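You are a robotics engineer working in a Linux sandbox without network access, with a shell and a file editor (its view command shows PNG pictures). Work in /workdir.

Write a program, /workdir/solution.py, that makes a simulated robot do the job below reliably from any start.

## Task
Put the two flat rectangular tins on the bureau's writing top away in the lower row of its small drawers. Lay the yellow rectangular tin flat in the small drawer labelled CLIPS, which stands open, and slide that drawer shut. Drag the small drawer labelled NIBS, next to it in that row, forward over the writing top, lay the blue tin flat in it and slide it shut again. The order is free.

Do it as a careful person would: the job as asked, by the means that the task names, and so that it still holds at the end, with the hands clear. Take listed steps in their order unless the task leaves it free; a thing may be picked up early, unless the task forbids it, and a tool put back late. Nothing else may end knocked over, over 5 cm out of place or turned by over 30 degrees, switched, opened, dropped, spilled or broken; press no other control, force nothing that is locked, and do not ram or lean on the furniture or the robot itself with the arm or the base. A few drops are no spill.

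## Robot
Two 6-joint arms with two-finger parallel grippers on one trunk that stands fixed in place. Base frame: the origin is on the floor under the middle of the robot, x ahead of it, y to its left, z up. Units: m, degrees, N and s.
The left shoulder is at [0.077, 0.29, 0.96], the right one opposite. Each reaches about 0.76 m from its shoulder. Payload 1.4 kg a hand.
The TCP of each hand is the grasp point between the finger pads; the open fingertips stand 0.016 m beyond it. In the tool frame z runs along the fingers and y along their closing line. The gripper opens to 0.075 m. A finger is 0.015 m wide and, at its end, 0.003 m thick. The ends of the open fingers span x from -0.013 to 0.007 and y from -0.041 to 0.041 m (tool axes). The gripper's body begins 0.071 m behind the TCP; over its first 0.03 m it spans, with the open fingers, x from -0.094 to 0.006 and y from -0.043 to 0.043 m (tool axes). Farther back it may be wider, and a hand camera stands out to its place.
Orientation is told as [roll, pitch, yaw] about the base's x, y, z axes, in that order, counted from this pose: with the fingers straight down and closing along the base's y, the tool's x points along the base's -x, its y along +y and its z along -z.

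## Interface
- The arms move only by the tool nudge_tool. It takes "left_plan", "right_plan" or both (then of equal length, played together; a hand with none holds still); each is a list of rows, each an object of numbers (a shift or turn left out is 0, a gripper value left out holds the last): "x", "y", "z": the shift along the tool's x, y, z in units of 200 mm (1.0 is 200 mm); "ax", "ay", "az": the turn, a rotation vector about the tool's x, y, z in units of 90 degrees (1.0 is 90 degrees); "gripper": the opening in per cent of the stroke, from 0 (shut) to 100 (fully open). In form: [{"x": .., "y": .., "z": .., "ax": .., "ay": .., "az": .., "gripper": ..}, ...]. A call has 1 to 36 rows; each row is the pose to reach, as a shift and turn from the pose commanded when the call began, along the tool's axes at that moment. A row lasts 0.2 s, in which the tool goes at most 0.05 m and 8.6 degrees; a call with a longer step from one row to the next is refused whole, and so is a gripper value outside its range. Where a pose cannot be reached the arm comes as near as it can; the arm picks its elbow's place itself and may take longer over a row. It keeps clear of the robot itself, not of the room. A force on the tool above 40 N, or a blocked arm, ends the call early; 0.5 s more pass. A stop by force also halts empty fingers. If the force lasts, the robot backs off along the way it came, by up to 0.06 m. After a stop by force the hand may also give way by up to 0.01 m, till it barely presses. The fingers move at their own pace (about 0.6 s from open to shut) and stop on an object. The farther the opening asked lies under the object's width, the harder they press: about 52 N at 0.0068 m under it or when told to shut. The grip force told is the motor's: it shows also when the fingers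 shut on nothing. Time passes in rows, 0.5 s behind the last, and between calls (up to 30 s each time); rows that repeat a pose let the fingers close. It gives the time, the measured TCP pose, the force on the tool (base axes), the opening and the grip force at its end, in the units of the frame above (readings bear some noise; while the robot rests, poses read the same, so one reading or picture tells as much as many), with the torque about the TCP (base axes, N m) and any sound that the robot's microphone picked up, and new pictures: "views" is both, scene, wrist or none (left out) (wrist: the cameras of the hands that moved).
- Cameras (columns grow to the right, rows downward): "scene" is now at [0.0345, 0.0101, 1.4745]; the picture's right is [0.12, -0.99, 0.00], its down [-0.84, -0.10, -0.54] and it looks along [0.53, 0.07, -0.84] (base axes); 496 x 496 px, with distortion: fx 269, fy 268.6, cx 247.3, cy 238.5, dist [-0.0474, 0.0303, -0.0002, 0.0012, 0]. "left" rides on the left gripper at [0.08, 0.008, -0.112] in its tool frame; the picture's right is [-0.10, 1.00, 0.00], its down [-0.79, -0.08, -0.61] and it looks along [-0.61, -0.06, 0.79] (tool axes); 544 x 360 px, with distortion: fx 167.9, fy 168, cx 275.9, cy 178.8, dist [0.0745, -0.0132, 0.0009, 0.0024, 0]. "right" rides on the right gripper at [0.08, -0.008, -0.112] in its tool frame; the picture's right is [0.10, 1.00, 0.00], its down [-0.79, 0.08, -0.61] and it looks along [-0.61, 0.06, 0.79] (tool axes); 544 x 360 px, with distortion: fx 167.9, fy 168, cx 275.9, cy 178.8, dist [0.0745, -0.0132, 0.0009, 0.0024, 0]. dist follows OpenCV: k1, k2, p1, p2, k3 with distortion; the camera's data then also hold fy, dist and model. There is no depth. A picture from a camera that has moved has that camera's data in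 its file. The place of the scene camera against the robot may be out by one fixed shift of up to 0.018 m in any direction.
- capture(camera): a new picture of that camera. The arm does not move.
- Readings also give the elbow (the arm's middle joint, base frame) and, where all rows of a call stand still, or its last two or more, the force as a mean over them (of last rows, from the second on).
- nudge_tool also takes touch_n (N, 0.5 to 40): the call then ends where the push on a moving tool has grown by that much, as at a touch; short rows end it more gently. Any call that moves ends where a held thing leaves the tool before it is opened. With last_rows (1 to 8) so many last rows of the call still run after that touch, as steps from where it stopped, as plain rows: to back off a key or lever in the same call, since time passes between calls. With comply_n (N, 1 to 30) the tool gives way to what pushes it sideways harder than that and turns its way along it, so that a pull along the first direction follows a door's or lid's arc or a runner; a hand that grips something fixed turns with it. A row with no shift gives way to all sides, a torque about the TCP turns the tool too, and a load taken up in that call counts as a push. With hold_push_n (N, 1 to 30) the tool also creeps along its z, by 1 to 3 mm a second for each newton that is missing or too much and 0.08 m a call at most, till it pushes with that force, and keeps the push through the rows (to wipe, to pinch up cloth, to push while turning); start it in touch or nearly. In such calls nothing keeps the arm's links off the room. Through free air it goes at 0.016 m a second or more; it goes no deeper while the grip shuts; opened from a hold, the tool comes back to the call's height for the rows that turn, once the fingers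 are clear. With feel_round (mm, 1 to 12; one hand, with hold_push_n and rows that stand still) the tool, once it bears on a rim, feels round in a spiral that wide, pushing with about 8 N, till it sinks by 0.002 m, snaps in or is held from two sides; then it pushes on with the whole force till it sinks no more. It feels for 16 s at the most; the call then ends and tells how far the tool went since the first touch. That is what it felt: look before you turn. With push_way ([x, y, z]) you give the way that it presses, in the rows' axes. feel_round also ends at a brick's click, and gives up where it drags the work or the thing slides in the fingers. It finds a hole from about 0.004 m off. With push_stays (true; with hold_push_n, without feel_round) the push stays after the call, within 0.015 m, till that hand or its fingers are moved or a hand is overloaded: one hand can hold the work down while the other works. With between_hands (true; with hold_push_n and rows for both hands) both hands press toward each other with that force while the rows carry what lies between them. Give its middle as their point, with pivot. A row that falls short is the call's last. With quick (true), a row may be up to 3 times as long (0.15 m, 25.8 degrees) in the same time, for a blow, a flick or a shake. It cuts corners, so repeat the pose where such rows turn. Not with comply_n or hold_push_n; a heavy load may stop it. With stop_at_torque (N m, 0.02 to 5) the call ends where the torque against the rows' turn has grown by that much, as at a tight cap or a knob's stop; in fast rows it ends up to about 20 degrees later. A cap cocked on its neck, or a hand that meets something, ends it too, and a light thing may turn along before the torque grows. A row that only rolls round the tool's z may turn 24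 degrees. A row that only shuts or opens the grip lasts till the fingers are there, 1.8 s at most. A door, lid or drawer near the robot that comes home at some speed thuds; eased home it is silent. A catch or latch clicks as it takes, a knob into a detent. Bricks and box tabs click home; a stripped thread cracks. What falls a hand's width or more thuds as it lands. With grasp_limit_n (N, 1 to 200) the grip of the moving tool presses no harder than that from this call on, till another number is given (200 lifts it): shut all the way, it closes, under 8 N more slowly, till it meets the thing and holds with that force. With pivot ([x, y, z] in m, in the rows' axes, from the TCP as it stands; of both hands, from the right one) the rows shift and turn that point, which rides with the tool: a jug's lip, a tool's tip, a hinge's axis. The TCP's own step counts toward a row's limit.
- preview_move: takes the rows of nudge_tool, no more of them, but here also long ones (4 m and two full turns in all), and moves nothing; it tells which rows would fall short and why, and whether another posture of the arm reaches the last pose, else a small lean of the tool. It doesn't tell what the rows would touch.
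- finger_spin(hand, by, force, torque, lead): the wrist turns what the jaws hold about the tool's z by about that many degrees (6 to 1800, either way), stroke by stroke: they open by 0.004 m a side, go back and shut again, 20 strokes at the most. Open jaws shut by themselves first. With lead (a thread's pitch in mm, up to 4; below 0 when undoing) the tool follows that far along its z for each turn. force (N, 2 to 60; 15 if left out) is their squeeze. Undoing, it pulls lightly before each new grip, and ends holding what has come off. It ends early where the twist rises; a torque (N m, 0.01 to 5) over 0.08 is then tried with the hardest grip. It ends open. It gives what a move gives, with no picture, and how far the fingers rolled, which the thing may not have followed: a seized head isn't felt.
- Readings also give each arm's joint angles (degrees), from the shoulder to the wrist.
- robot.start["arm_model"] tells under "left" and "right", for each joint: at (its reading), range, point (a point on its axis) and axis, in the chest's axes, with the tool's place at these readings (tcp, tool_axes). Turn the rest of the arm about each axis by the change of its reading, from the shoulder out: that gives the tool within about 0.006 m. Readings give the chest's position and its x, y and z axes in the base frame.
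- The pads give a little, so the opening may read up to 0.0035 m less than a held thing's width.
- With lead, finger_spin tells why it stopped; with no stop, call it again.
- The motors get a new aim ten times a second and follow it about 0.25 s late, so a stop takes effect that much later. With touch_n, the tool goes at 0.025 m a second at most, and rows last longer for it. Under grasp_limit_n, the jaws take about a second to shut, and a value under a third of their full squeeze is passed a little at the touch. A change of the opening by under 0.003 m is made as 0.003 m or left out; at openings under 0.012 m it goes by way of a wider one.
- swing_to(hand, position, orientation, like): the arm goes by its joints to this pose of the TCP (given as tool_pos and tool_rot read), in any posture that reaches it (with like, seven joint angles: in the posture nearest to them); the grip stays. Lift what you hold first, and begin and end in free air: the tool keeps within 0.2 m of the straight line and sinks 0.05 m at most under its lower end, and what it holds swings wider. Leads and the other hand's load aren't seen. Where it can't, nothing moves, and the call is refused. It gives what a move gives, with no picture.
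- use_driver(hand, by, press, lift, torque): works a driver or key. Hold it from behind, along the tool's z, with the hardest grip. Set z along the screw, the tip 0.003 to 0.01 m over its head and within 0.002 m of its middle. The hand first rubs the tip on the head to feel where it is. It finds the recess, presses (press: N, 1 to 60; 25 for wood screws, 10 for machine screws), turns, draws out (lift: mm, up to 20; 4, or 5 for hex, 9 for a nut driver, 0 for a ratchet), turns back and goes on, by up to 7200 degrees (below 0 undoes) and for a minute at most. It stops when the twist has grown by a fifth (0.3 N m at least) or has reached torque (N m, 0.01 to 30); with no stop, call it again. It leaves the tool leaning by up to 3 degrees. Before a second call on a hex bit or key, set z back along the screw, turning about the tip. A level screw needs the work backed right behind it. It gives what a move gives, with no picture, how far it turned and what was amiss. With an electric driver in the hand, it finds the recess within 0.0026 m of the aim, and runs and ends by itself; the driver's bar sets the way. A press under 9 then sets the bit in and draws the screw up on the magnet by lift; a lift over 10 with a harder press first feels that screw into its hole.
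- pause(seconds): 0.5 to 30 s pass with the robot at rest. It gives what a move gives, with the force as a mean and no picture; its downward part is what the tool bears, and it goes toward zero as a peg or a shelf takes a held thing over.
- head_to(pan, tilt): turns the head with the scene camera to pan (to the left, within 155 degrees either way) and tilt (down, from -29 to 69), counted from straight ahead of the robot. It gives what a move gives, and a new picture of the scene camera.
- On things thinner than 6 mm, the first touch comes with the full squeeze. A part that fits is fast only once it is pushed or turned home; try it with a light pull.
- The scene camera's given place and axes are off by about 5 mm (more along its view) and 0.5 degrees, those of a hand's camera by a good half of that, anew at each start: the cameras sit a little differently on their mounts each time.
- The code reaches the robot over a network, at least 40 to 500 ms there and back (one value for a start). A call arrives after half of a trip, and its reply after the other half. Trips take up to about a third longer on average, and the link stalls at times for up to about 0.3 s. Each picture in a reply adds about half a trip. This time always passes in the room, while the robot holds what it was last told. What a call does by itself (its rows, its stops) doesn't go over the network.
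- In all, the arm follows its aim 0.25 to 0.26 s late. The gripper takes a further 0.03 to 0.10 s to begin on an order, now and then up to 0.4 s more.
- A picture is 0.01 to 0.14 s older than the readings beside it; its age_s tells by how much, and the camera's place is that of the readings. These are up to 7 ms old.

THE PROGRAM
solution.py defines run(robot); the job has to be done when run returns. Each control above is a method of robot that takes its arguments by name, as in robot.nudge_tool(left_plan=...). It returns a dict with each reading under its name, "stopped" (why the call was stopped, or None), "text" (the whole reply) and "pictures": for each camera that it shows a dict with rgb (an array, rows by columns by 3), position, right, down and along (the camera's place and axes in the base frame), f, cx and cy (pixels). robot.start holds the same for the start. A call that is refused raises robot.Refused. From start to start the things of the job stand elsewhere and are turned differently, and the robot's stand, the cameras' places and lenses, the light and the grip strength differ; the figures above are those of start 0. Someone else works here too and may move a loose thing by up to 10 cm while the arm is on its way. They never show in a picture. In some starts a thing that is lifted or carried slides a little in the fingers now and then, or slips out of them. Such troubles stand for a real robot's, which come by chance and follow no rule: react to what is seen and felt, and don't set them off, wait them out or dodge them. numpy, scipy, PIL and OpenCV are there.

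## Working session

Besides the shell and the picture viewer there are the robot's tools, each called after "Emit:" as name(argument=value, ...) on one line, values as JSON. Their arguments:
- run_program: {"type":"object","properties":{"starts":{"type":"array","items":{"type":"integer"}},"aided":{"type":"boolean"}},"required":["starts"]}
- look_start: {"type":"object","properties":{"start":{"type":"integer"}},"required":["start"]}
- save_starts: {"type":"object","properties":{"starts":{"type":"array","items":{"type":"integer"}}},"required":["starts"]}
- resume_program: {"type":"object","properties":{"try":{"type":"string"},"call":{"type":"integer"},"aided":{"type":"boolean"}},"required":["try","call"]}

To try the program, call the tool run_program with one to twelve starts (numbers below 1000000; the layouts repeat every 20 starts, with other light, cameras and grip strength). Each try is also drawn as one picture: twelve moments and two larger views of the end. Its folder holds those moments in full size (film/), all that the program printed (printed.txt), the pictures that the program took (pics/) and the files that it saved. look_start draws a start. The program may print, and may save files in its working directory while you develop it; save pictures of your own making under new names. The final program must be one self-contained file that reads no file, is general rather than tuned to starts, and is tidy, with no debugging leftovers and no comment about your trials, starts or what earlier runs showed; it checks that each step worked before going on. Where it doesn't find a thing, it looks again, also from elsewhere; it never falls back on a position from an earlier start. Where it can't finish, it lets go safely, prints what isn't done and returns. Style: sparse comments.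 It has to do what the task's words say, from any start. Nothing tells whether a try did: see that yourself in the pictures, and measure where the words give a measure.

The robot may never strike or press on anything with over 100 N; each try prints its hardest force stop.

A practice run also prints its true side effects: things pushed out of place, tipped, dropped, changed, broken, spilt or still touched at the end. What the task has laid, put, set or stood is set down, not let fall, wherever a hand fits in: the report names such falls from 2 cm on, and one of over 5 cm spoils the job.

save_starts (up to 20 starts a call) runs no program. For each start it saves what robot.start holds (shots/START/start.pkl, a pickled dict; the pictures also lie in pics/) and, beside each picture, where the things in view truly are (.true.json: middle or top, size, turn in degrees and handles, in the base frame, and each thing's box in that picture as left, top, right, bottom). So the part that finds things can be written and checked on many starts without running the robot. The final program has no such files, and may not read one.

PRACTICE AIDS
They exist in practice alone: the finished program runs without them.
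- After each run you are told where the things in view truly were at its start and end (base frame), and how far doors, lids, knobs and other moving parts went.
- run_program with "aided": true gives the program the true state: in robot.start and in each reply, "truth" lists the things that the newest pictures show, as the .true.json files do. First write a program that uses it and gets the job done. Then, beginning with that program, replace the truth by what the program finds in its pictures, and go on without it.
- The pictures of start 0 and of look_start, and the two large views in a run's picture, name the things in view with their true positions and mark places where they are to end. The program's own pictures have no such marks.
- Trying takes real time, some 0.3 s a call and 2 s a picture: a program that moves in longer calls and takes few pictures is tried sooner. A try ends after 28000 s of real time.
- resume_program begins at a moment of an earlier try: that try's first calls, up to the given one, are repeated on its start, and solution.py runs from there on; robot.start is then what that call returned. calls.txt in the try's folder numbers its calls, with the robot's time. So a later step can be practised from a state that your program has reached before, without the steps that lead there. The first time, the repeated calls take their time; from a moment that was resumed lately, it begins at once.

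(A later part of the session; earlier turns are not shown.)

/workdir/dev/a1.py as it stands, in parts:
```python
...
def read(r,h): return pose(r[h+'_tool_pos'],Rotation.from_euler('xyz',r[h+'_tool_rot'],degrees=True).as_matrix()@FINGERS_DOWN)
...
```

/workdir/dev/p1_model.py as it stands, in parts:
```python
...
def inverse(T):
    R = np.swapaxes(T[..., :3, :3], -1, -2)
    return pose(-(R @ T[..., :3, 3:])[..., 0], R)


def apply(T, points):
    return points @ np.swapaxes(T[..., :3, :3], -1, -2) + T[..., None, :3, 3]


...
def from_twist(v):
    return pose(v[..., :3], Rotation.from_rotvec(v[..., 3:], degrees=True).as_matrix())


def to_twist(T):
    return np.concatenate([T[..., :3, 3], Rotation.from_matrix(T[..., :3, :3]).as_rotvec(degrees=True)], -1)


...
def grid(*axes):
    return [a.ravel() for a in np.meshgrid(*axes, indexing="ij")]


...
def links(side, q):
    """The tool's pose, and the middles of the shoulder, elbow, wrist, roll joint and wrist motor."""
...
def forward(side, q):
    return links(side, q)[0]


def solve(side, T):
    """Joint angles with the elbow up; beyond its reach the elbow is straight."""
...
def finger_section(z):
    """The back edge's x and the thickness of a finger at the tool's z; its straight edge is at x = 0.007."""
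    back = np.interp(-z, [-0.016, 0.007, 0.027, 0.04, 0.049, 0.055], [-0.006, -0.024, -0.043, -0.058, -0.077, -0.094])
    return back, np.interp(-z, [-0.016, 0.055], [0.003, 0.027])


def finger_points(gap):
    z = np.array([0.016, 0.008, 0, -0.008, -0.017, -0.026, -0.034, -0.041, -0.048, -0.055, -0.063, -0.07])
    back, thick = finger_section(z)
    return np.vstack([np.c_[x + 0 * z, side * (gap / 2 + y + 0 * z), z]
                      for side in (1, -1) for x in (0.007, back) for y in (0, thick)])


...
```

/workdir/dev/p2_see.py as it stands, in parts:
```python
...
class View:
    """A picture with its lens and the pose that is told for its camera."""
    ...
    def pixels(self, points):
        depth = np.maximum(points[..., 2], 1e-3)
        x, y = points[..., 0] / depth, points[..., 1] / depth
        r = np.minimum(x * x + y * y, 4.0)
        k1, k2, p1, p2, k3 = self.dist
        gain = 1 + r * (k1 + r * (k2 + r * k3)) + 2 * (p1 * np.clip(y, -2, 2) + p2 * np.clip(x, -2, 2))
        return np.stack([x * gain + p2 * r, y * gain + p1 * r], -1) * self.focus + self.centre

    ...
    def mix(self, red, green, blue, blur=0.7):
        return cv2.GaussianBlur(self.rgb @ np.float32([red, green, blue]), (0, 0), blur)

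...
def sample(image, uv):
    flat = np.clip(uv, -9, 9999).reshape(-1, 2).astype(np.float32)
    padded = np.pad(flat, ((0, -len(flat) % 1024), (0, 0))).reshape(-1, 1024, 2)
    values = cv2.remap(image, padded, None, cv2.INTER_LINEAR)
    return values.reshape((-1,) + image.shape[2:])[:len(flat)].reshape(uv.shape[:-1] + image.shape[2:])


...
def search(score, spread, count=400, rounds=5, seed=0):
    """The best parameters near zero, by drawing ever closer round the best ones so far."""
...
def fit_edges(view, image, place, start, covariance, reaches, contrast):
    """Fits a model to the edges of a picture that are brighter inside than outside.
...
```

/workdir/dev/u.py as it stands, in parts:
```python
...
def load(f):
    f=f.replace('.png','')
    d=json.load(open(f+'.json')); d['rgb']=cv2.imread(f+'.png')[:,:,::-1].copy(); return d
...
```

View /tmp/loc12.png

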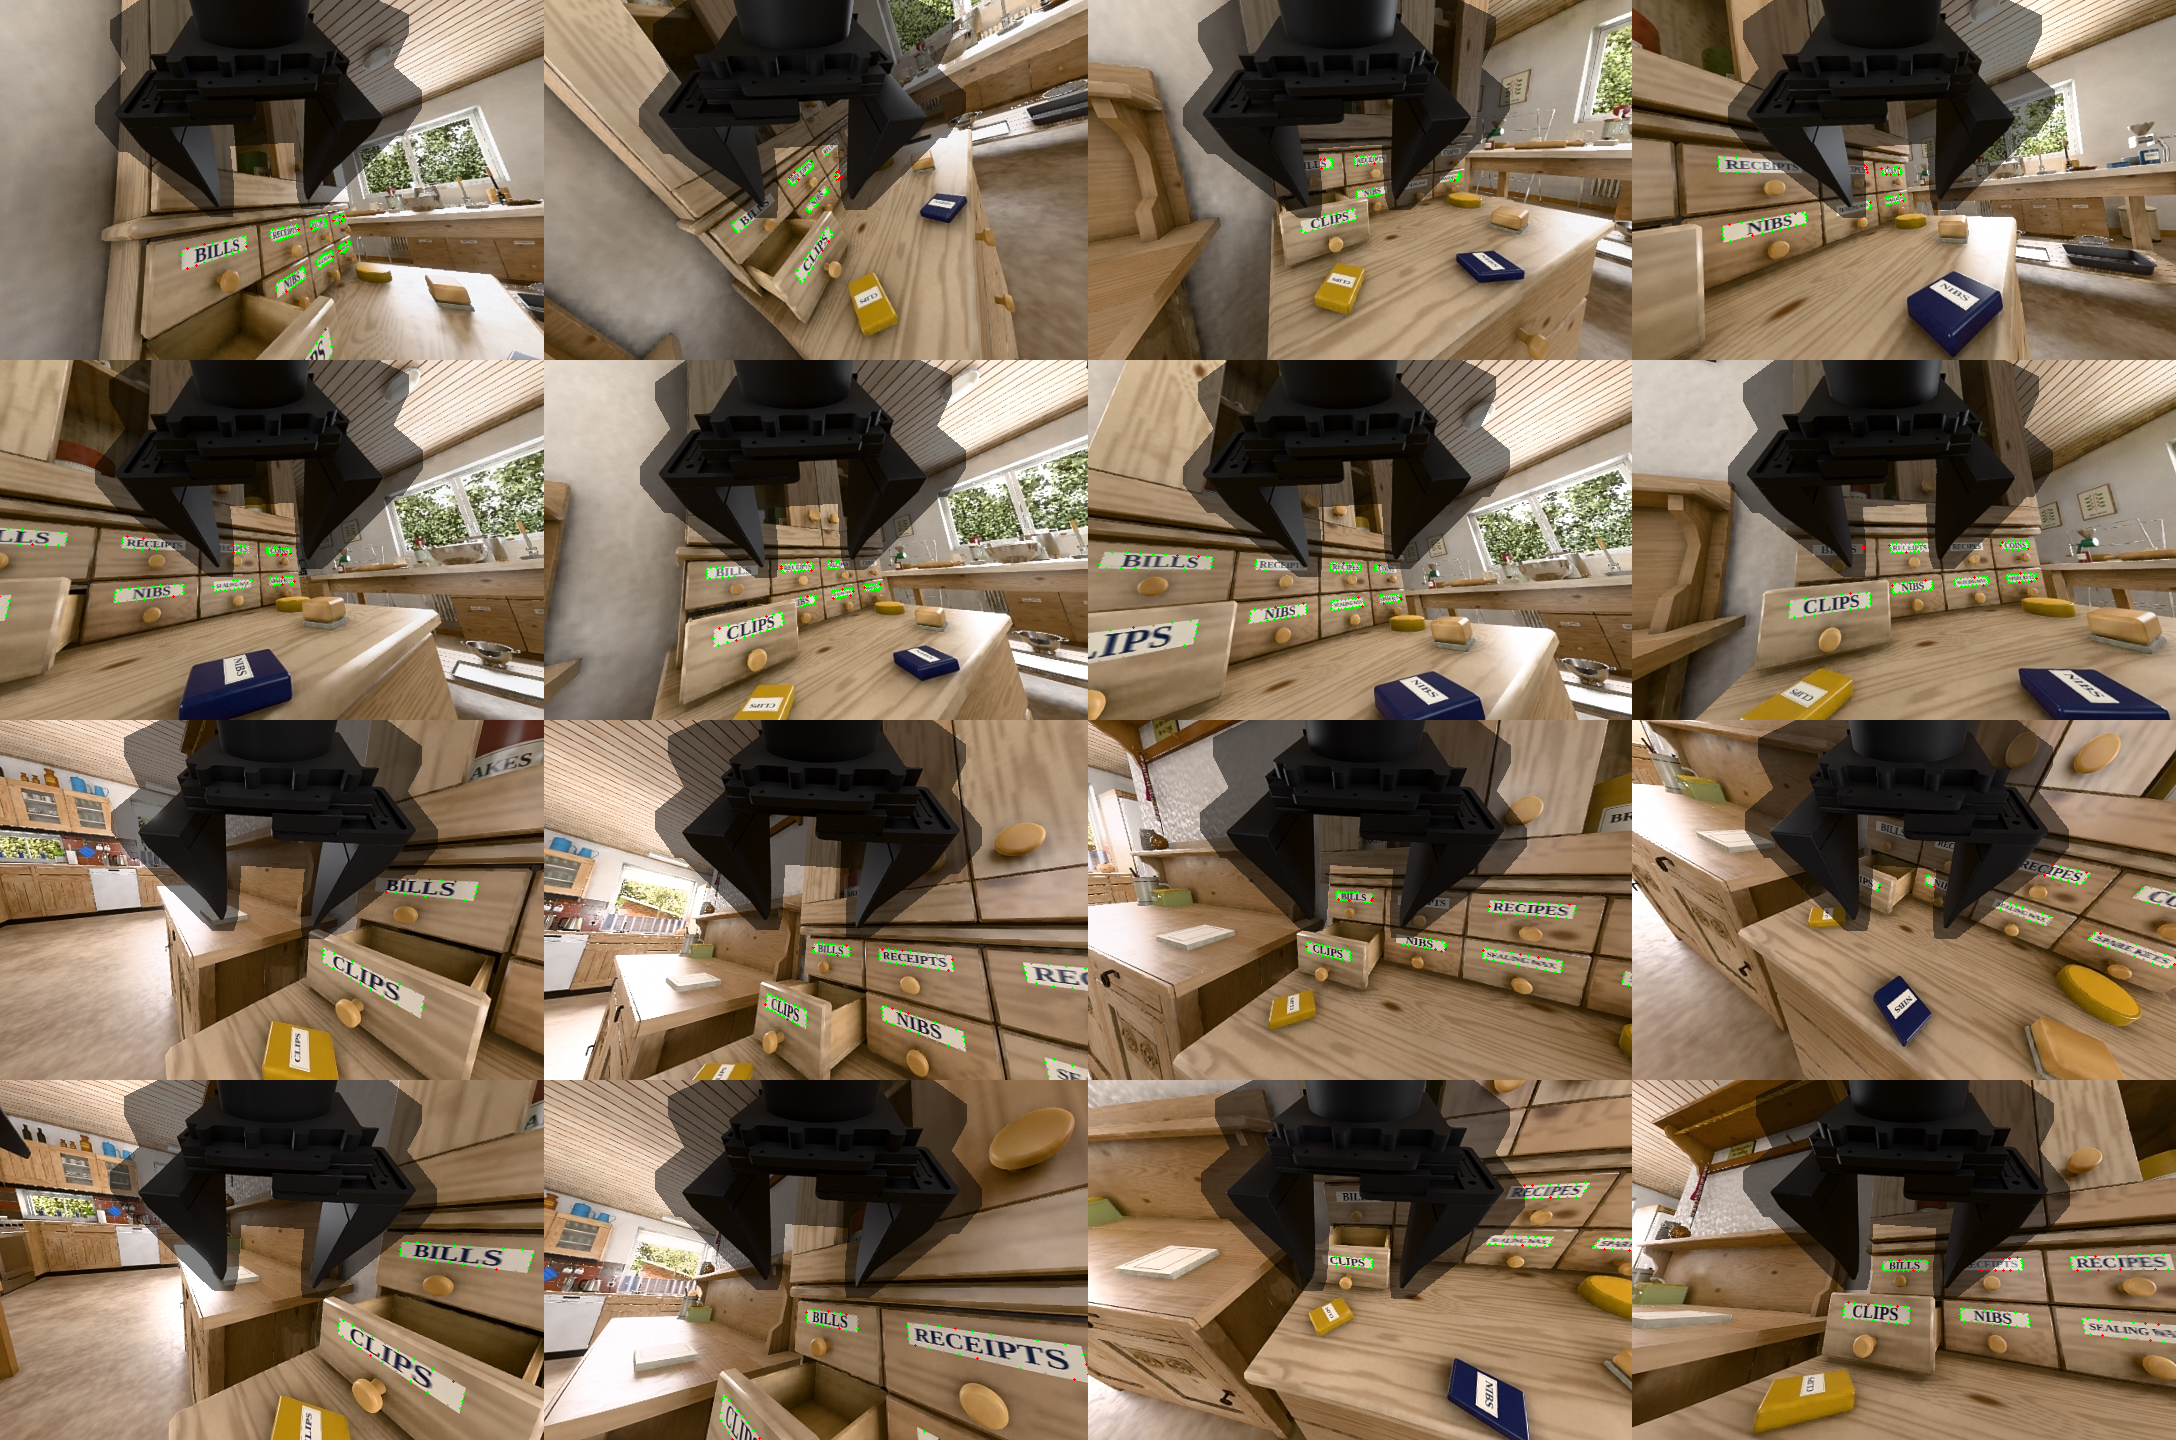

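```bash
cd /workdir/dev && cat > a2.py <<'E'
import pickle
from p1_model import *
np.set_printoptions(suppress=True,linewidth=200,precision=2)
D=pickle.load(open('loc.pkl','rb'))
G={}
for d in D: G.setdefault((d['s'],d['h']),[]).append(d)
def grav(side,q):
    def h(q):
        T,J=links(side,q); return .8*(T[:3,3]+T[:3,:3]@[-.035,0,-.09])[2]+.5*J[3,2]+.5*J[2,2]+.7*J[1,2]
    return -np.array([(h(q+d)-h(q))/np.radians(.01) for d in np.eye(6)*.01])*9.8
U=np.array([.001]*3+[1]*3)
for d in D:
    sd=d['side']=1 if d['h']=='left' else -1; q=d['q']=solve(sd,d['T']); d['g']=grav(sd,q); d['sg']=np.sign(d['qdes']-d['qprev']); d['W']=np.linalg.cholesky(np.linalg.inv(d['cov']*.2)).T
    M=inverse(d['T'])@d['cam']
    d['e']=to_twist(inverse(d['cam'])@d['true'])
    d['J']=np.stack([to_twist(inverse(d['cam'])@forward(sd,q+e)@M)/.01 for e in np.eye(6)*.01],1)
    d['Jt']=np.stack([to_twist(inverse(M)@from_twist(e*U*.01)@M)/.01 for e in np.eye(6)],1)
    d['Jb']=np.stack([to_twist(inverse(d['cam'])@d['B']@from_twist(e*U*.01)@inverse(d['B'])@d['cam'])/.01 for e in np.eye(6)],1)
keys=list(G)
for mode in ('j','t','jt','js','jb','jsb','jtsb','jsbB','jtsbB'):
    n=18+18*len(keys); A=[];b=[];Raw=[]
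    for k,key in enumerate(keys):
        for d in G[key]:
            a=np.zeros((6,n)); a[:,:6]=d['J']*d['g']*('s' in mode); a[:,6:12]=d['J']*d['sg']*('b' in mode); a[:,12:18]=d['Jb']*('B' in mode); o=18+18*k
            a[:,o:o+6]=d['J']*('j' in mode); a[:,o+6:o+12]=np.diag(U); a[:,o+12:o+18]=d['Jt']*('t' in mode)
            A.append(d['W']@a); b.append(d['W']@d['e']); Raw.append((a,d['e']))
    A=np.vstack(A);b=np.concatenate(b); pr=1/np.r_[[1]*12,[2]*3,[.3]*3,([2]*6+[3]*3+[.3]*3+[2]*3+[2]*3)*len(keys)]**2; w=np.ones(len(b))
    for it in range(5):
        x=np.linalg.solve((A.T*w)@A+np.diag(pr),(A.T*w)@b); r=b-A@x; w=1/np.sqrt(1+(r/2)**2)
    E=np.array([e-a@x for a,e in Raw])/U
    print(mode,'chi',np.sqrt((r**2).mean()).round(2),'sag',x[:6],'back',x[6:12],'B',x[12:18],'rms',np.sqrt((E**2).mean(0)))
    if mode in('jsb','jtsbB'):
        for k,key in enumerate(keys): print('   ',key,x[18+18*k:36+18*k].round(1))
E
time python3 a2.py
```

```text
j chi 14.45 sag [0. 0. 0. 0. 0. 0.] back [0. 0. 0. 0. 0. 0.] B [0. 0. 0. 0. 0. 0.] rms [2.22 3.1  2.72 0.59 0.4  0.34]
t chi 20.26 sag [0. 0. 0. 0. 0. 0.] back [0. 0. 0. 0. 0. 0.] B [0. 0. 0. 0. 0. 0.] rms [3.82 5.6  3.19 1.16 0.66 0.71]
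jt chi 14.55 sag [0. 0. 0. 0. 0. 0.] back [0. 0. 0. 0. 0. 0.] B [0. 0. 0. 0. 0. 0.] rms [2.19 3.19 2.66 0.62 0.4  0.35]
js chi 14.38 sag [0.   0.01 0.09 0.41 0.74 1.37] back [0. 0. 0. 0. 0. 0.] B [0. 0. 0. 0. 0. 0.] rms [2.15 2.79 2.82 0.53 0.39 0.31]
jb chi 14.01 sag [0. 0. 0. 0. 0. 0.] back [-0.1  -0.02 -0.   -0.03 -0.06 -0.1 ] B [0. 0. 0. 0. 0. 0.] rms [2.02 3.07 2.58 0.59 0.35 0.36]
jsb chi 13.78 sag [ 0.    0.04  0.05  0.45  1.02 -1.29] back [-0.09 -0.05 -0.01 -0.   -0.05 -0.12] B [0. 0. 0. 0. 0. 0.] rms [2.01 2.84 2.74 0.54 0.35 0.33]
    (0, 'left') [ 0.8 -1.   1.5 -3.2  1.2 -2.7 -1.6  4.  -0.6 -0.1  0.3  0.4  0.   0.   0.   0.   0.   0. ]
    (0, 'right') [ 0.4 -0.9  0.6 -1.3  1.2 -0.7 -1.7  1.8 -4.6 -0.  -0.5 -0.3  0.   0.   0.   0.   0.   0. ]
    (1, 'right') [-0.6 -0.  -1.1  0.4 -1.7  1.9  2.9 -3.4 -0.2  0.2  0.3  0.3  0.   0.   0.   0.   0.   0. ]
    (8, 'right') [ 0.2  0.6 -1.3  3.4  0.8  1.1  3.7  1.   3.3 -0.6 -0.3 -0.3  0.   0.   0.   0.   0.   0. ]
    (11, 'left') [-0.  -1.1  0.  -0.7 -0.3 -1.5 -0.4  2.   3.4  0.1 -0.3 -0.2  0.   0.   0.   0.   0.   0. ]
    (11, 'right') [ 0.2  0.  -0.4  0.6  1.5 -0.3 -1.9  0.4  5.9 -0.1  0.2  0.2  0.   0.   0.   0.   0.   0. ]
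    (12, 'left') [ 0.4 -1.7  1.8 -3.7  1.2  1.2 -7.6  3.8 -5.5 -0.1 -0.2 -0.   0.   0.   0.   0.   0.   0. ]
    (12, 'right') [-1.7 -1.1  0.4 -1.3 -2.8  0.9  8.2 -5.3  0.3 -1.8  0.7  0.3  0.   0.   0.   0.   0.   0. ]
    (19, 'right') [ 1.3  0.1 -0.9  3.5  3.8 -0.2  6.1 -5.5  8.6 -0.  -0.1 -0.2  0.   0.   0.   0.   0.   0. ]
jtsb chi 13.84 sag [ 0.    0.04  0.05  0.45  1.01 -1.3 ] back [-0.09 -0.05 -0.01 -0.   -0.06 -0.12] B [0. 0. 0. 0. 0. 0.] rms [1.98 2.86 2.66 0.55 0.34 0.33]
jsbB chi 13.47 sag [ 0.    0.06  0.04  0.42  0.85 -0.66] back [-0.1  -0.06 -0.03 -0.02 -0.03 -0.13] B [ 3.35  8.83 -1.09  0.08 -0.35  0.58] rms [1.86 2.28 2.64 0.52 0.34 0.27]
jtsbB chi 13.51 sag [ 0.    0.06  0.04  0.43  0.83 -0.77] back [-0.1  -0.06 -0.03 -0.02 -0.04 -0.13] B [ 3.25  8.82 -1.13  0.07 -0.34  0.58] rms [1.82 2.34 2.58 0.53 0.34 0.28]
    (0, 'left') [ 1.1 -0.3 -0.2 -2.3  1.1 -1.5  0.5  3.1 -0.  -0.1  0.   0.  -1.1  0.2 -0.8 -0.2  0.   1.4]
    (0, 'right') [-0.2 -1.2  0.6 -1.1  1.1 -0.7 -1.9  1.4 -3.  -0.  -0.1 -0.   0.4 -0.9 -1.5  0.6  0.   0. ]
    (1, 'right') [-1.3  0.  -1.5  0.7 -1.5  1.2  2.  -1.7 -0.4  0.1 -0.   0.   0.6  0.9  0.4 -0.8  0.2  0.6]
    (8, 'right') [-0.4 -0.2 -0.6  3.3  0.2  0.7  1.   1.3  0.3 -0.  -0.   0.  -0.4  0.5 -0.4  0.6 -0.7  0.3]
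    (11, 'left') [ 0.6 -0.3 -1.2 -0.3 -0.3 -0.7  0.2  2.3  1.8 -0.1 -0.  -0.  -1.3 -0.  -0.   0.3  0.2  0.8]
    (11, 'right') [-0.4 -0.3 -0.2  0.8  1.4 -0.1 -0.5  1.3  3.3 -0.  -0.  -0.  -1.4  0.   0.6 -0.3  0.1 -0.1]
    (12, 'left') [ 0.8 -1.1  0.5 -3.4  0.9  1.2 -4.   3.1 -2.4 -0.1 -0.1 -0.  -0.2 -1.8 -1.8  0.   0.3  0.2]
    (12, 'right') [-2.4 -1.3  0.4 -1.  -2.9  1.3  5.4  0.3  0.8 -0.1  0.1 -0.   0.   2.3  0.2 -0.7 -1.8 -0.5]
    (19, 'right') [ 1.4 -0.4 -0.6  3.6  3.9 -0.   0.1 -3.6  4.6  0.1 -0.   0.  -0.1 -0.   2.8  0.2  0.1 -0. ]
real	0m1.015s
user	0m1.117s
sys	0m0.123s
```

```bash
cd /workdir/dev && python3 - <<'E'
s=open('a2.py').read()
s=s.replace("np.linalg.inv(d['cov']*.2)","np.linalg.inv(d['cov']*.2+np.diag([.0005]*3+[.1]*3)**2)")
s=s.replace("    if mode in('jsb','jtsbB'):","""    tip=np.array([(d['cam'][:3,:3]@(e[:3]+np.cross(np.radians(e[3:]),(inverse(d['cam'])@d['T'])[:3,3])*1000)) for e,d in zip(E,[d for k in keys for d in G[k]])]); print('      tip rms',np.sqrt((tip**2).mean(0)),'med',np.median(abs(tip),0))
    if mode=='jsbB':
        for t,e,d in zip(tip,E,[d for k in keys for d in G[k]]):
            if np.linalg.norm(t)>3: print('        ',d['s'],d['h'],t,e,d['q'].round(),d['sg'])
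    if mode in('jsbB',):""")
open('a2.py','w').write(s)
E
python3 a2.py
```

```text
j chi 2.55 sag [0. 0. 0. 0. 0. 0.] back [0. 0. 0. 0. 0. 0.] B [0. 0. 0. 0. 0. 0.] rms [2.   2.35 2.35 0.52 0.34 0.25]
      tip rms [2.2  1.75 2.52] med [0.89 0.83 0.94]
t chi 3.97 sag [0. 0. 0. 0. 0. 0.] back [0. 0. 0. 0. 0. 0.] B [0. 0. 0. 0. 0. 0.] rms [2.38 2.74 2.6  0.8  0.56 0.53]
      tip rms [2.53 2.38 3.11] med [1.16 1.25 1.57]
jt chi 2.58 sag [0. 0. 0. 0. 0. 0.] back [0. 0. 0. 0. 0. 0.] B [0. 0. 0. 0. 0. 0.] rms [1.98 2.34 2.37 0.51 0.34 0.25]
      tip rms [2.16 1.73 2.57] med [0.89 0.78 0.94]
js chi 2.49 sag [0.   0.01 0.1  0.51 1.15 1.42] back [0. 0. 0. 0. 0. 0.] B [0. 0. 0. 0. 0. 0.] rms [1.95 2.3  2.37 0.5  0.32 0.23]
      tip rms [2.22 1.74 2.46] med [0.85 0.92 0.88]
jb chi 2.41 sag [0. 0. 0. 0. 0. 0.] back [-0.12 -0.04 -0.01 -0.06 -0.09 -0.09] B [0. 0. 0. 0. 0. 0.] rms [1.89 2.34 2.19 0.52 0.28 0.25]
      tip rms [2.1  1.42 2.49] med [0.85 0.68 0.97]
jsb chi 2.37 sag [0.   0.04 0.09 0.45 0.96 0.84] back [-0.12 -0.06 -0.02 -0.01 -0.06 -0.08] B [0. 0. 0. 0. 0. 0.] rms [1.86 2.32 2.24 0.5  0.28 0.23]
      tip rms [2.14 1.43 2.46] med [0.75 0.71 0.89]
jtsb chi 2.41 sag [0.   0.03 0.09 0.5  1.06 0.8 ] back [-0.12 -0.06 -0.02 -0.01 -0.07 -0.08] B [0. 0. 0. 0. 0. 0.] rms [1.82 2.31 2.29 0.49 0.27 0.24]
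      tip rms [2.1  1.43 2.51] med [0.8  0.7  0.87]
jsbB chi 2.28 sag [0.   0.05 0.07 0.46 0.85 0.6 ] back [-0.13 -0.07 -0.03 -0.02 -0.04 -0.09] B [ 4.42  7.1   1.28 -0.03 -0.46  0.58] rms [1.73 1.95 2.23 0.49 0.25 0.21]
      tip rms [2.18 1.3  2.2 ] med [0.6  0.61 0.7 ]
         1 right [-2.37 -1.1   1.57] [-0.32  0.35 -2.97  0.18 -0.1  -0.3 ] [-11.  16. 111.  35.  84. -17.] [-1.  1. -1.  1. -1. -1.]
         1 right [ 3.3  -1.11 -1.49] [ 1.18 -1.25  3.1   0.06  0.19  0.11] [-19. -33. 147.  17. 113.  19.] [ 1. -1.  1. -1.  1.  1.]
         11 left [ 0.12  1.44 -3.11] [ 0.85 -3.77  1.1  -0.29  0.07  0.54] [ 18.  34.  71.  59.  85. -17.] [ 1.  1. -1.  1. -1. -1.]
         12 right [-2.78  0.85 -3.17] [ 2.85 -2.4  -0.06  0.3   0.05 -0.15] [ 30.  55.  44.  45.  77. -17.] [ 1.  1. -1.  1. -1. -1.]
         12 right [0.39 0.01 5.89] [-1.33  5.23  1.29 -0.2   0.24  0.03] [ 11.  22. 104.  -5.  68. -13.] [-1. -1.  1. -1. -1.  1.]
         12 right [ 1.87 -1.26 -2.03] [-0.32 -1.54  2.22 -0.07 -0.51  0.07] [20. 38. 68. 56. 99. -8.] [-1.  1. -1.  1.  1. -1.]
         12 right [-3.17  2.19 -2.38] [ 4.24 -1.1   0.88  0.36 -0.09 -0.26] [ 31.  60.  34.  51.  76. -20.] [ 1.  1. -1. -1. -1. -1.]
         12 right [-0.5  -0.45  4.29] [-1.21  4.09  0.09 -0.1   0.35  0.08] [ 15.  46.  63.  11.  68. -12.] [-1. -1.  1. -1. -1.  1.]
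         12 right [ 6.03 -0.13  3.21] [-0.19  0.66  2.53 -2.24 -0.66  0.54] [27. 61. 26. 78. 95. 17.] [ 1.  1. -1.  1.  1.  1.]
         12 right [-13.89  -9.06 -14.84] [ -5.53  -5.31 -18.78   2.43   0.87  -0.13] [ 27.  36. 102. -22. 102.   5.] [-1. -1.  1. -1.  1. -1.]
         19 right [-0.08 -1.53 -4.2 ] [-1.66 -5.23  0.74 -0.42  0.22 -0.5 ] [  5.  16. 108.  12. 111.  20.] [-1. -1.  1. -1. -1. -1.]
         19 right [-9.56 -3.29  1.15] [-9.9   5.89 -1.77  2.56 -0.01 -0.54] [  9.  60.  38.  76. 109.  74.] [ 1.  1. -1.  1. -1.  1.]
         19 right [2.17 0.73 4.07] [0.74 4.9  0.4  0.24 0.39 0.54] [ 16.  35.  87.  35. 125.  53.] [ 1. -1.  1. -1.  1. -1.]
    (0, 'left') [ 1.1 -0.5 -0.  -2.3  1.3 -2.9 -0.9  2.7  2.5 -0.1  0.   0.1  0.   0.   0.   0.   0.   0. ]
    (0, 'right') [-0.1 -0.8  0.1 -1.1  1.4 -0.5 -1.6  1.5 -4.3 -0.  -0.4 -0.3  0.   0.   0.   0.   0.   0. ]
    (1, 'right') [-1.5  0.4 -1.5  0.3 -1.7  1.8  1.2 -2.4  0.5  0.2  0.5  0.4  0.   0.   0.   0.   0.   0. ]
    (8, 'right') [-0.4  0.1 -1.   3.   0.6  1.   2.2 -1.9 -0.6 -0.4 -0.4 -0.3  0.   0.   0.   0.   0.   0. ]
    (11, 'left') [ 0.6  0.3 -1.3 -0.8 -0.2 -1.7  0.4  3.7  1.9  0.  -0.2 -0.1  0.   0.   0.   0.   0.   0. ]
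    (11, 'right') [-0.5  0.  -0.5  0.7  1.1 -0.1 -0.1  2.2  5.   0.1  0.1  0.1  0.   0.   0.   0.   0.   0. ]
    (12, 'left') [ 1.  -1.   0.4 -3.3  1.   1.  -4.2  3.5 -2.6  0.1 -0.1  0.   0.   0.   0.   0.   0.   0. ]
    (12, 'right') [-2.3 -1.   0.4 -2.  -3.8  0.8  5.  -2.5 -3.3 -0.8  0.4  0.2  0.   0.   0.   0.   0.   0. ]
    (19, 'right') [ 1.   0.3 -1.   3.5  3.6  0.2  1.1 -3.4  5.1 -0.  -0.1 -0.1  0.   0.   0.   0.   0.   0. ]
jtsbB chi 2.31 sag [0.   0.04 0.07 0.5  0.92 0.56] back [-0.13 -0.07 -0.03 -0.02 -0.04 -0.09] B [ 4.07  7.1   1.2  -0.04 -0.44  0.57] rms [1.71 1.95 2.26 0.49 0.25 0.22]
      tip rms [2.15 1.29 2.26] med [0.6  0.58 0.67]
```

```bash
cd /workdir/dev && cat > a3.py <<'E'
from a1 import *
ims=[]
for s,h in ((0,'left'),(0,'right'),(11,'right'),(12,'left')):
    i,log=pickle.load(open(f'../runs/006_start{s}/log.pkl','rb'))
    rs=[r for r in log if h in r['pictures']]
    V=[View(r['pictures'][h]) for r in rs]; v=V[0]; M=inverse(v.T)@read(rs[0],h)
    im=np.mean([x.rgb for x in V],0)[:,:,::-1]; im=(np.sqrt(im/255)*255).astype(np.uint8)
    k=4; im=cv2.resize(im,None,fx=k,fy=k,interpolation=cv2.INTER_CUBIC)
    for uv in v.pixels(apply(M,finger_points(.075))): cv2.circle(im,tuple(np.round((uv+.5)*k-.5).astype(int)),2,(0,255,0),-1)
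    ims.append(cv2.rotate(im[140*k:320*k,140*k:430*k] if h=='left' else im[140*k:320*k,120*k:410*k],cv2.ROTATE_180))
cv2.imwrite('../m0.png',np.vstack([np.hstack(ims[:2]),np.hstack(ims[2:])]))
E
python3 a3.py
```

```text
(no output)
```

View /workdir/m0.png

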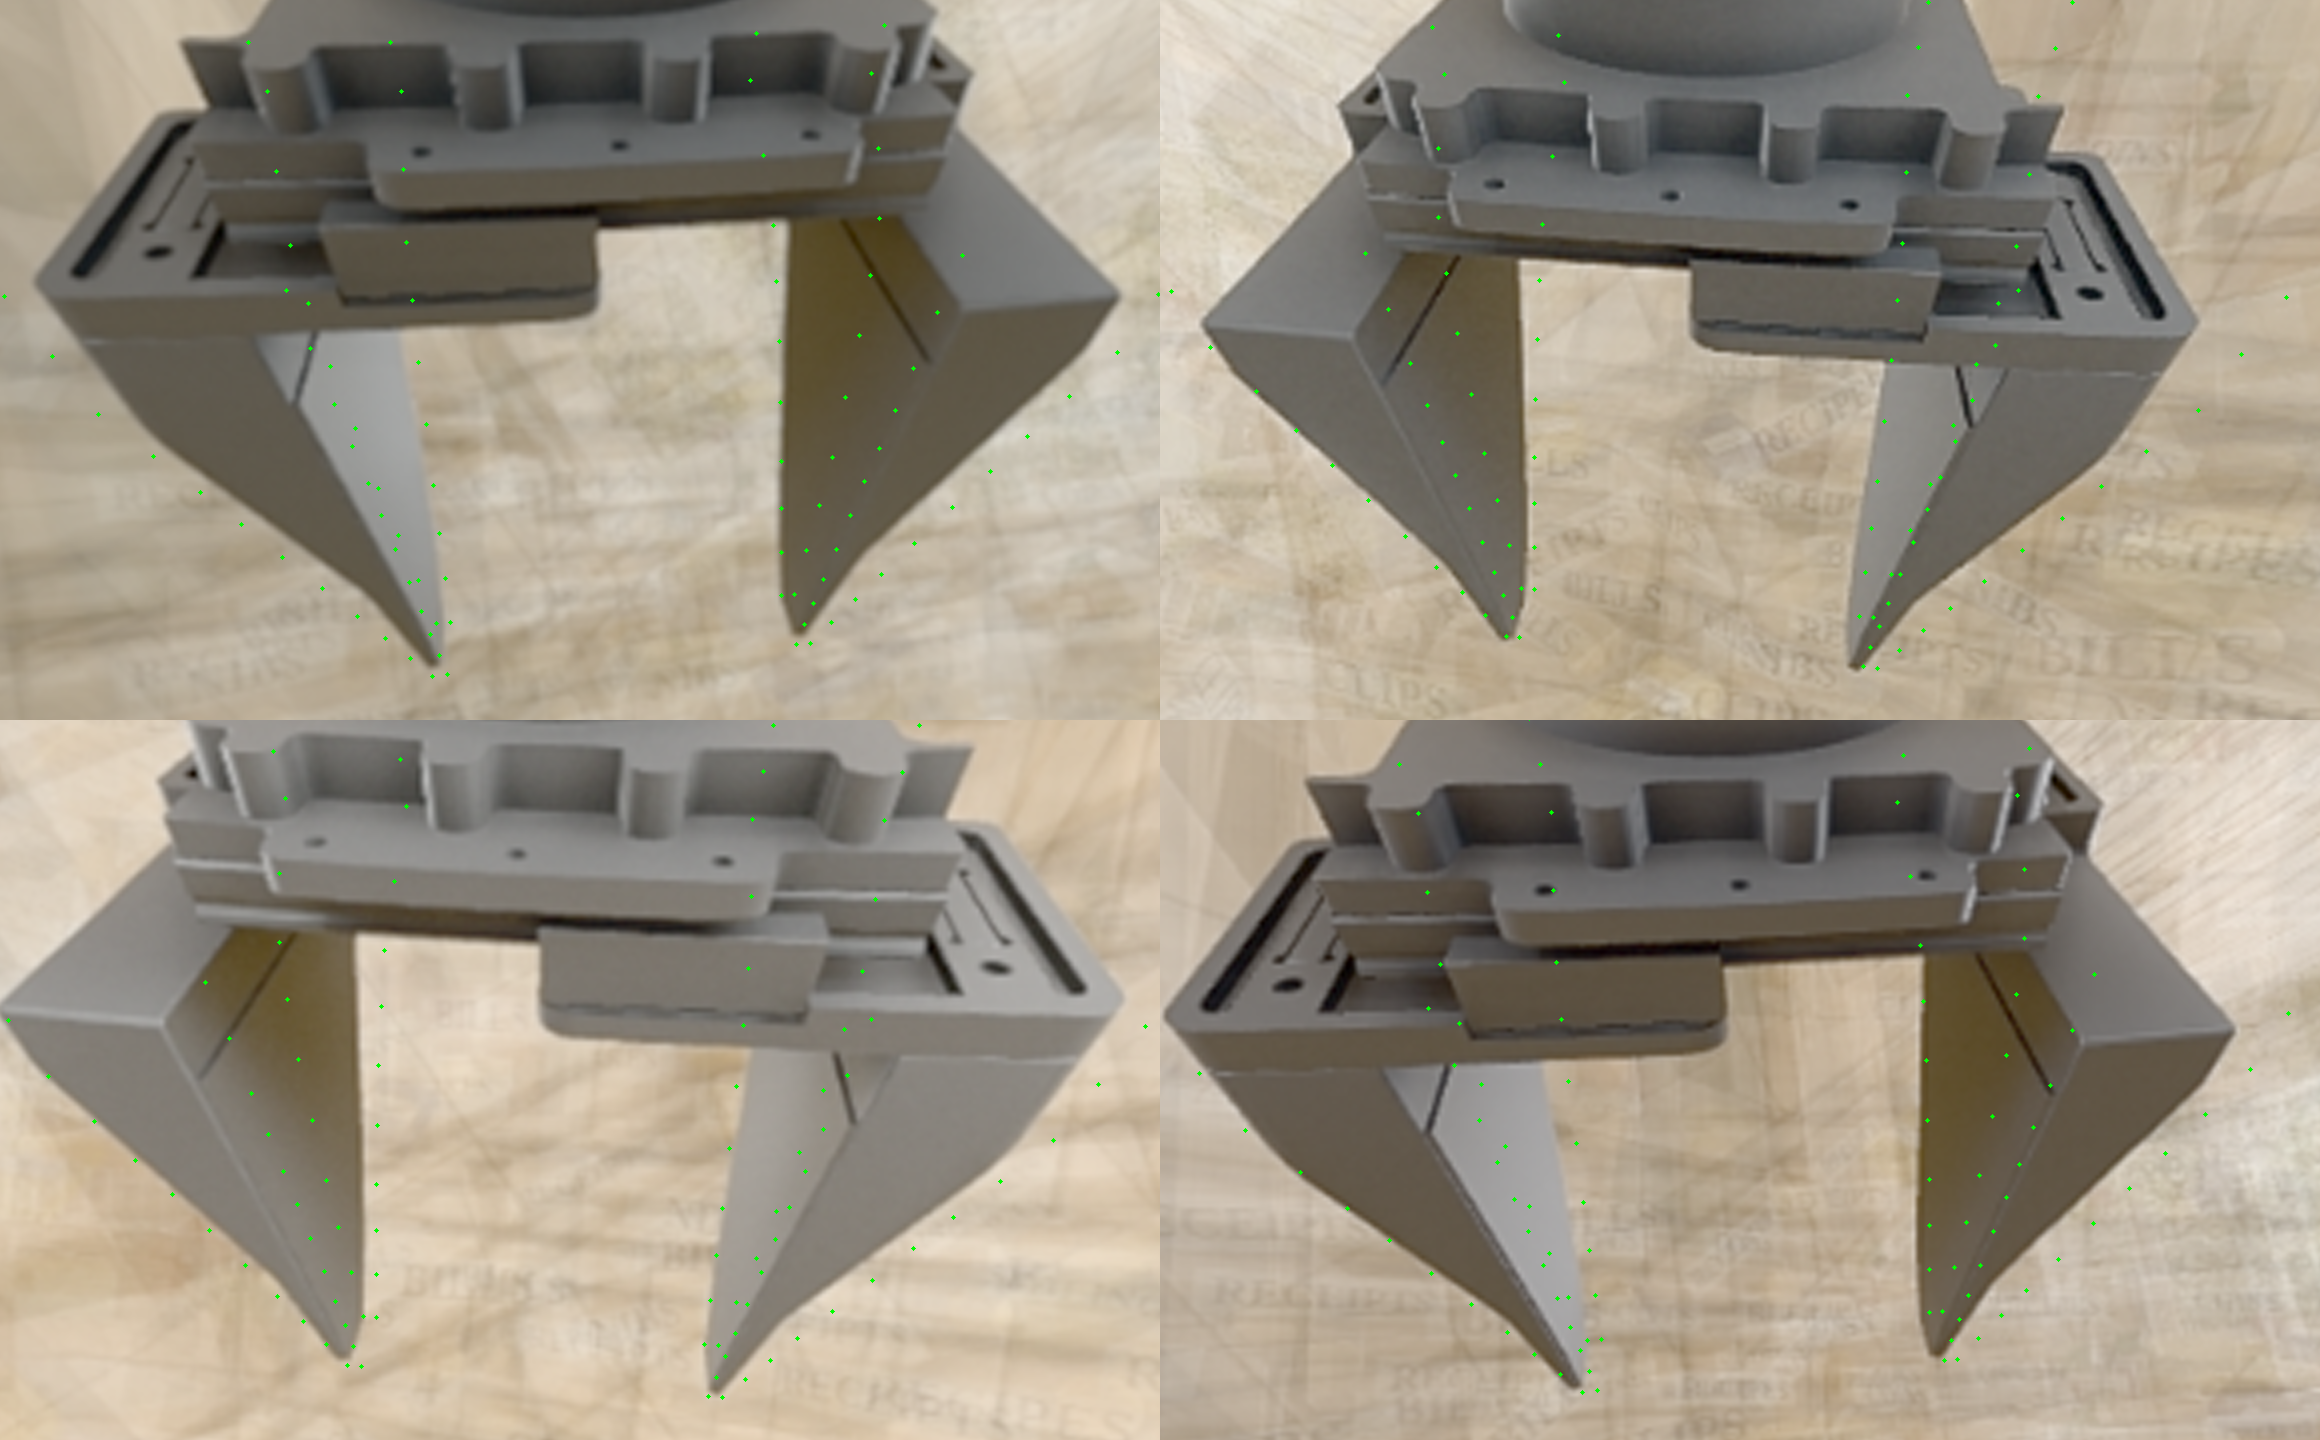

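```bash
cd /workdir/dev && cat > a4.py <<'E'
from a1 import *
from scipy.optimize import least_squares
from scipy.sparse import lil_matrix
items=[]
for s in range(20):
    st=pickle.load(open(f'../shots/{s}/start.pkl','rb'))
    for h in('left','right'):
        v=View(st['pictures'][h]); items.append([f'{s}{h[0]}',v,inverse(read(st,h))@v.T,1 if h=='left' else -1])
for s,h in ((0,'left'),(0,'right'),(1,'right'),(8,'right'),(11,'left'),(11,'right'),(12,'left'),(12,'right'),(19,'right')):
    i,log=pickle.load(open(f'../runs/006_start{s}/log.pkl','rb'))
    rs=[r for r in log if h in r['pictures']]
    V=[View(r['pictures'][h]) for r in rs]; v=V[0]; v.rgb=np.mean([x.rgb for x in V],0); items.append([f'avg{s}{h[0]}',v,inverse(read(rs[0],h))@v.T,1 if h=='left' else -1])
print(items[0][2].round(4),items[1][2].round(4))
ZT=np.array([-.055,-.045,-.035,-.025,-.015,-.005,.005,.013]); ZB=np.array([-.035,-.02,-.008,.002,.012])
shape0=np.r_[np.interp(-ZT,[-.016,.055],[.002,.023]),finger_section(ZB)[0],-.055,.016]
def model(sh,side):
    def pts(z_o,z_i):
        o=np.c_[.007+0*z_o,.0375+np.interp(z_o,ZT,sh[:8]),z_o]; i=np.c_[np.interp(z_i,ZB,sh[8:13]),.0375+0*z_i,z_i]; return o,i
    zo=np.linspace(-.052,.012,17); zi=np.linspace(-.026,.011,12)
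    o,i=pts(zo,zi); o2,i2=pts(zo+.0005,zi+.0005)
    E=np.stack([np.vstack([o,i]),np.vstack([o2,i2]),np.vstack([o-[0,.002,0],i+[0,.002,0]])])
    E=np.concatenate([E,E*[1,-1,1]],1)
    y=np.linspace(.006,.02,5)*side; c=np.c_[.007+0*y,y,sh[13]+0*y]
    t=np.array([[.007,.0385,sh[14]],[.007,-.0385,sh[14]]]); c=np.vstack([c,t])
    return np.concatenate([E,np.stack([c,c+[0,.001,0],c-[0,0,.002]])],1)
sh=shape0.copy(); U=np.array([.001]*3+[1]*3); sp=np.array([.004]*3+[.3]*3)
for it in range(3):
    obs=[];mounts=[]
    for name,v,M,side in items:
        E=model(sh,side); img=-v.mix(2,0,-1,.7)
        def score(p):
            uv=v.pixels(apply(inverse(M@from_twist(np.c_[p,0*p])),np.vstack([E[2],2*E[0]-E[2]]))); x=sample(img,uv).reshape(len(p),2,-1); return np.clip(x[:,1]-x[:,0],-60,60).mean(1)
        p0=np.r_[search(score,sp[:3],300,5),0,0,0]
        place=lambda p:apply(inverse(M@from_twist(p)),E)[[0,1,2]]
        place=lambda p:apply(inverse(M@from_twist(p)),np.stack([E[0],E[1],E[2]]))
        p,cov,inl=fit_edges(v,-img,place,p0,np.diag(sp**2),(4,3,2),15) if False else fit_edges(v,img,lambda p:apply(inverse(M@from_twist(p)),np.stack([E[0],E[1],E[2]])),p0,np.diag(sp**2),(4,3,2),15)
        uv,ah,out=v.pixels(place(p)); n=(ah-uv)[:,::-1]*[1,-1]; n*=(np.sign(((out-uv)*n).sum(1))/np.linalg.norm(n,axis=1))[:,None]
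        off=np.arange(-4,4.01,.1); pr=sample(img,uv[:,None]+n[:,None]*off[:,None]); dr=pr[:,:-16]-pr[:,16:]; k=dr.argmax(1)
        obs.append((uv+n*off[k+8][:,None],n,(dr.max(1)>25)&(k>0)&(k<dr.shape[1]-1))); mounts.append(p/U)
    break
print([int(o[2].sum()) for o in obs])
E
sed -i 's/o-\[0,.002,0\],i+\[0,.002,0\]/o+[0,.002,0],i-[0,.002,0]/; s/c-\[0,0,.002\]/c+[0,0,.002]/' a4.py
python3 - <<'E'
s=open('/workdir/dev/a4.py').read()
s=s.replace("    break\nprint([int(o[2].sum()) for o in obs])\n","""    def res(x):
        s_=x[:15]*.001; r=[]; Es={1:model(s_,1)[0],-1:model(s_,-1)[0]}
        for k,(name,v,M,side) in enumerate(items):
            p=x[15+6*k:21+6*k]; q,n,g=obs[k]
            r.append(((v.pixels(apply(inverse(M@from_twist(p*U)),Es[side]))-q)*n).sum(1)*g/.4); r.append(p/([3]*3+[.3]*3))
        return np.concatenate(r)
    x0=np.r_[sh*1000,np.ravel(mounts)]; m=len(res(x0))//len(items); S=lil_matrix((m*len(items),len(x0))); S[:,:15]=1
    for k in range(len(items)): S[k*m:(k+1)*m,15+6*k:21+6*k]=1
    x=x0
    from scipy.optimize._numdiff import approx_derivative
    for j in range(6):
        r=res(x); J=approx_derivative(res,x,sparsity=S,method='2-point',abs_step=1e-3).toarray(); w=1/(1+(r/2)**2); w.reshape(len(items),m)[:,-6:]=1
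        x=x-np.linalg.solve((J.T*w)@J+1e-4*np.eye(len(x)),(J.T*w)@r)
    sh=x[:15]*.001; mo=x[15:].reshape(-1,6); r=res(x)
    print('shape',x[:15],'rms',np.median(abs(r[r!=0]))*.4,'mount mean',mo[:40].mean(0),'sd',mo[:40].std(0),min(o[2].sum() for o in obs))
for k in range(40,49):
    j=[i for i,t in enumerate(items) if t[0]==items[k][0][3:]][0]; print(items[k][0],mo[k],mo[j])
print((r.reshape(len(items),m)[40:,:-6].mean(0)*.4).round(1))
""")
open('/workdir/dev/a4.py','w').write(s)
E
time python3 a4.py
```

```text
[[-0.1  -0.79 -0.61  0.08]
 [ 1.   -0.08 -0.06  0.01]
 [-0.   -0.61  0.79 -0.11]
 [ 0.    0.    0.    1.  ]] [[ 0.1  -0.79 -0.61  0.08]
 [ 1.    0.08  0.06 -0.01]
 [ 0.   -0.61  0.79 -0.11]
 [ 0.    0.    0.    1.  ]]
shape [ 20.22  19.64  15.67  11.59   7.47   3.43   1.76   0.56 -37.46 -29.44 -23.05 -17.59  -9.2  -63.95  11.34] rms 0.17516328572962753 mount mean [0.15 1.12 1.21 0.02 0.05 0.03] sd [1.79 1.94 3.14 0.25 0.14 0.15] 39
shape [ 22.66  19.94  15.72  11.58   7.32   5.07   3.32   1.69 -41.05 -31.72 -24.05 -17.81  -8.63 -63.68  13.06] rms 0.13864365011833188 mount mean [0.14 0.36 1.38 0.03 0.07 0.05] sd [1.85 2.   3.21 0.17 0.13 0.16] 38
shape [ 23.05  19.69  15.37  11.26   6.93   4.83   3.19   1.61 -40.9  -31.65 -23.82 -17.54  -8.1  -64.19  12.41] rms 0.1401363089601872 mount mean [0.1  0.74 0.98 0.01 0.08 0.05] sd [1.81 1.95 3.09 0.18 0.13 0.16] 40
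avg0l [-1.14 -0.33  1.22 -0.03  0.06  0.19] [-1.19 -0.38  1.19 -0.09  0.05  0.14]
avg0r [-2.21  2.2  -2.73 -0.18 -0.06 -0.14] [-2.46  2.12 -2.63 -0.22  0.01 -0.19]
avg1r [ 3.81 -0.63  1.17  0.2   0.26 -0.03] [ 3.84 -0.58  1.23  0.19  0.23 -0.01]
avg8r [-2.98 -0.05 -1.6  -0.13 -0.   -0.18] [-2.84  0.09 -1.35 -0.09 -0.03 -0.25]
avg11l [ 0.63  4.1   2.99 -0.04 -0.05 -0.08] [ 0.6   4.23  3.07  0.02 -0.03 -0.1 ]
avg11r [-1.72  0.15  4.95  0.06  0.18 -0.08] [-1.79  0.18  5.06  0.06  0.19 -0.13]
avg12l [-2.67  1.72  0.61  0.22 -0.07  0.04] [-2.58  1.75  0.6   0.2  -0.12  0.03]
avg12r [-0.63 -0.03  4.05 -0.26  0.14 -0.14] [-0.52 -0.17  3.89 -0.36  0.09 -0.2 ]
avg19r [-2.39 -3.57  3.77  0.38  0.07  0.23] [-2.71 -3.38  3.87  0.43  0.23  0.17]
[-0.3 -0.2  0.1  0.  -0.  -0.   0.   0.1  0.  -0.2  0.1 -0.  -0.  -0.   0.1  0.1  0.  -0.2  0.   0.  -0.  -0.1 -0.   0.   0.  -0.   0.1 -0.1  0.   0.2 -0.1  0.   0.1 -0.  -0.1 -0.1  0.1 -0.  -0.1
  0.2  0.1  0.  -0.   0.1 -0.  -0.1  0.   0.1  0.2  0.1  0.   0.1 -0.  -0.  -0.1 -0.1 -0.1 -0.1  0.2 -0.  -0.1 -0.   0.1 -0.  -0.1]
real	0m4.707s
user	0m6.111s
sys	0m0.447s
```

```bash
cd /workdir/dev && cat > a5.py <<'E'
from a1 import *
import matplotlib; matplotlib.use('Agg'); import matplotlib.pyplot as plt
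LAG=np.array([.3,.9,.7,.55,.45,.45]); BIAS=np.array([0,-.05,-.2,-.15,0,0])
def grav(side,q):
    def h(q):
        T,J=links(side,q); return .8*(T[:3,3]+T[:3,:3]@[-.035,0,-.09])[2]+.5*J[3,2]+.5*J[2,2]+.7*J[1,2]
    return -np.array([(h(q+d)-h(q))/np.radians(.01) for d in np.eye(6)*.01])*9.8
fig,ax=plt.subplots(2,3,figsize=(18,11)); c=0
for s in (0,1,8,11,12,19):
    i,log=pickle.load(open(f'../runs/006_start{s}/log.pkl','rb'))
    for h in('left','right'):
        rs=[r for r in log[1:] if r.get('hand')==h]; sd=1 if h=='left' else -1
        if len(rs)<4: continue
        X=[];Y=[];M=[]
        for r in rs:
            q=solve(sd,read(r,h)); d=r['qdes']-r['qprev']; o=r['qdes']+BIAS+LAG*np.sign(d)-q; g=grav(sd,q); g[[0,5]]=abs(d[[0,5]]); X.append(g);Y.append(o);M.append(abs(d)>2)
        X,Y,M=map(np.array,(X,Y,M))
        for j in range(6): ax.flat[j].plot(X[M[:,j],j],Y[M[:,j],j],'o',color=f'C{c}',label=f'{s}{h[0]}'); ax.flat[j].grid(True); ax.flat[j].set_ylim(-1.6,1.6)
        c+=1
ax.flat[0].legend(); plt.tight_layout(); plt.savefig('../m0.png',dpi=75)
E
python3 a5.py
```

```text
Traceback (most recent call last):
  File "/workdir/dev/a5.py", line 2, in <module>
    import matplotlib; matplotlib.use('Agg'); import matplotlib.pyplot as plt
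    ^^^^^^^^^^^^^^^^^
ModuleNotFoundError: No module named 'matplotlib'
```

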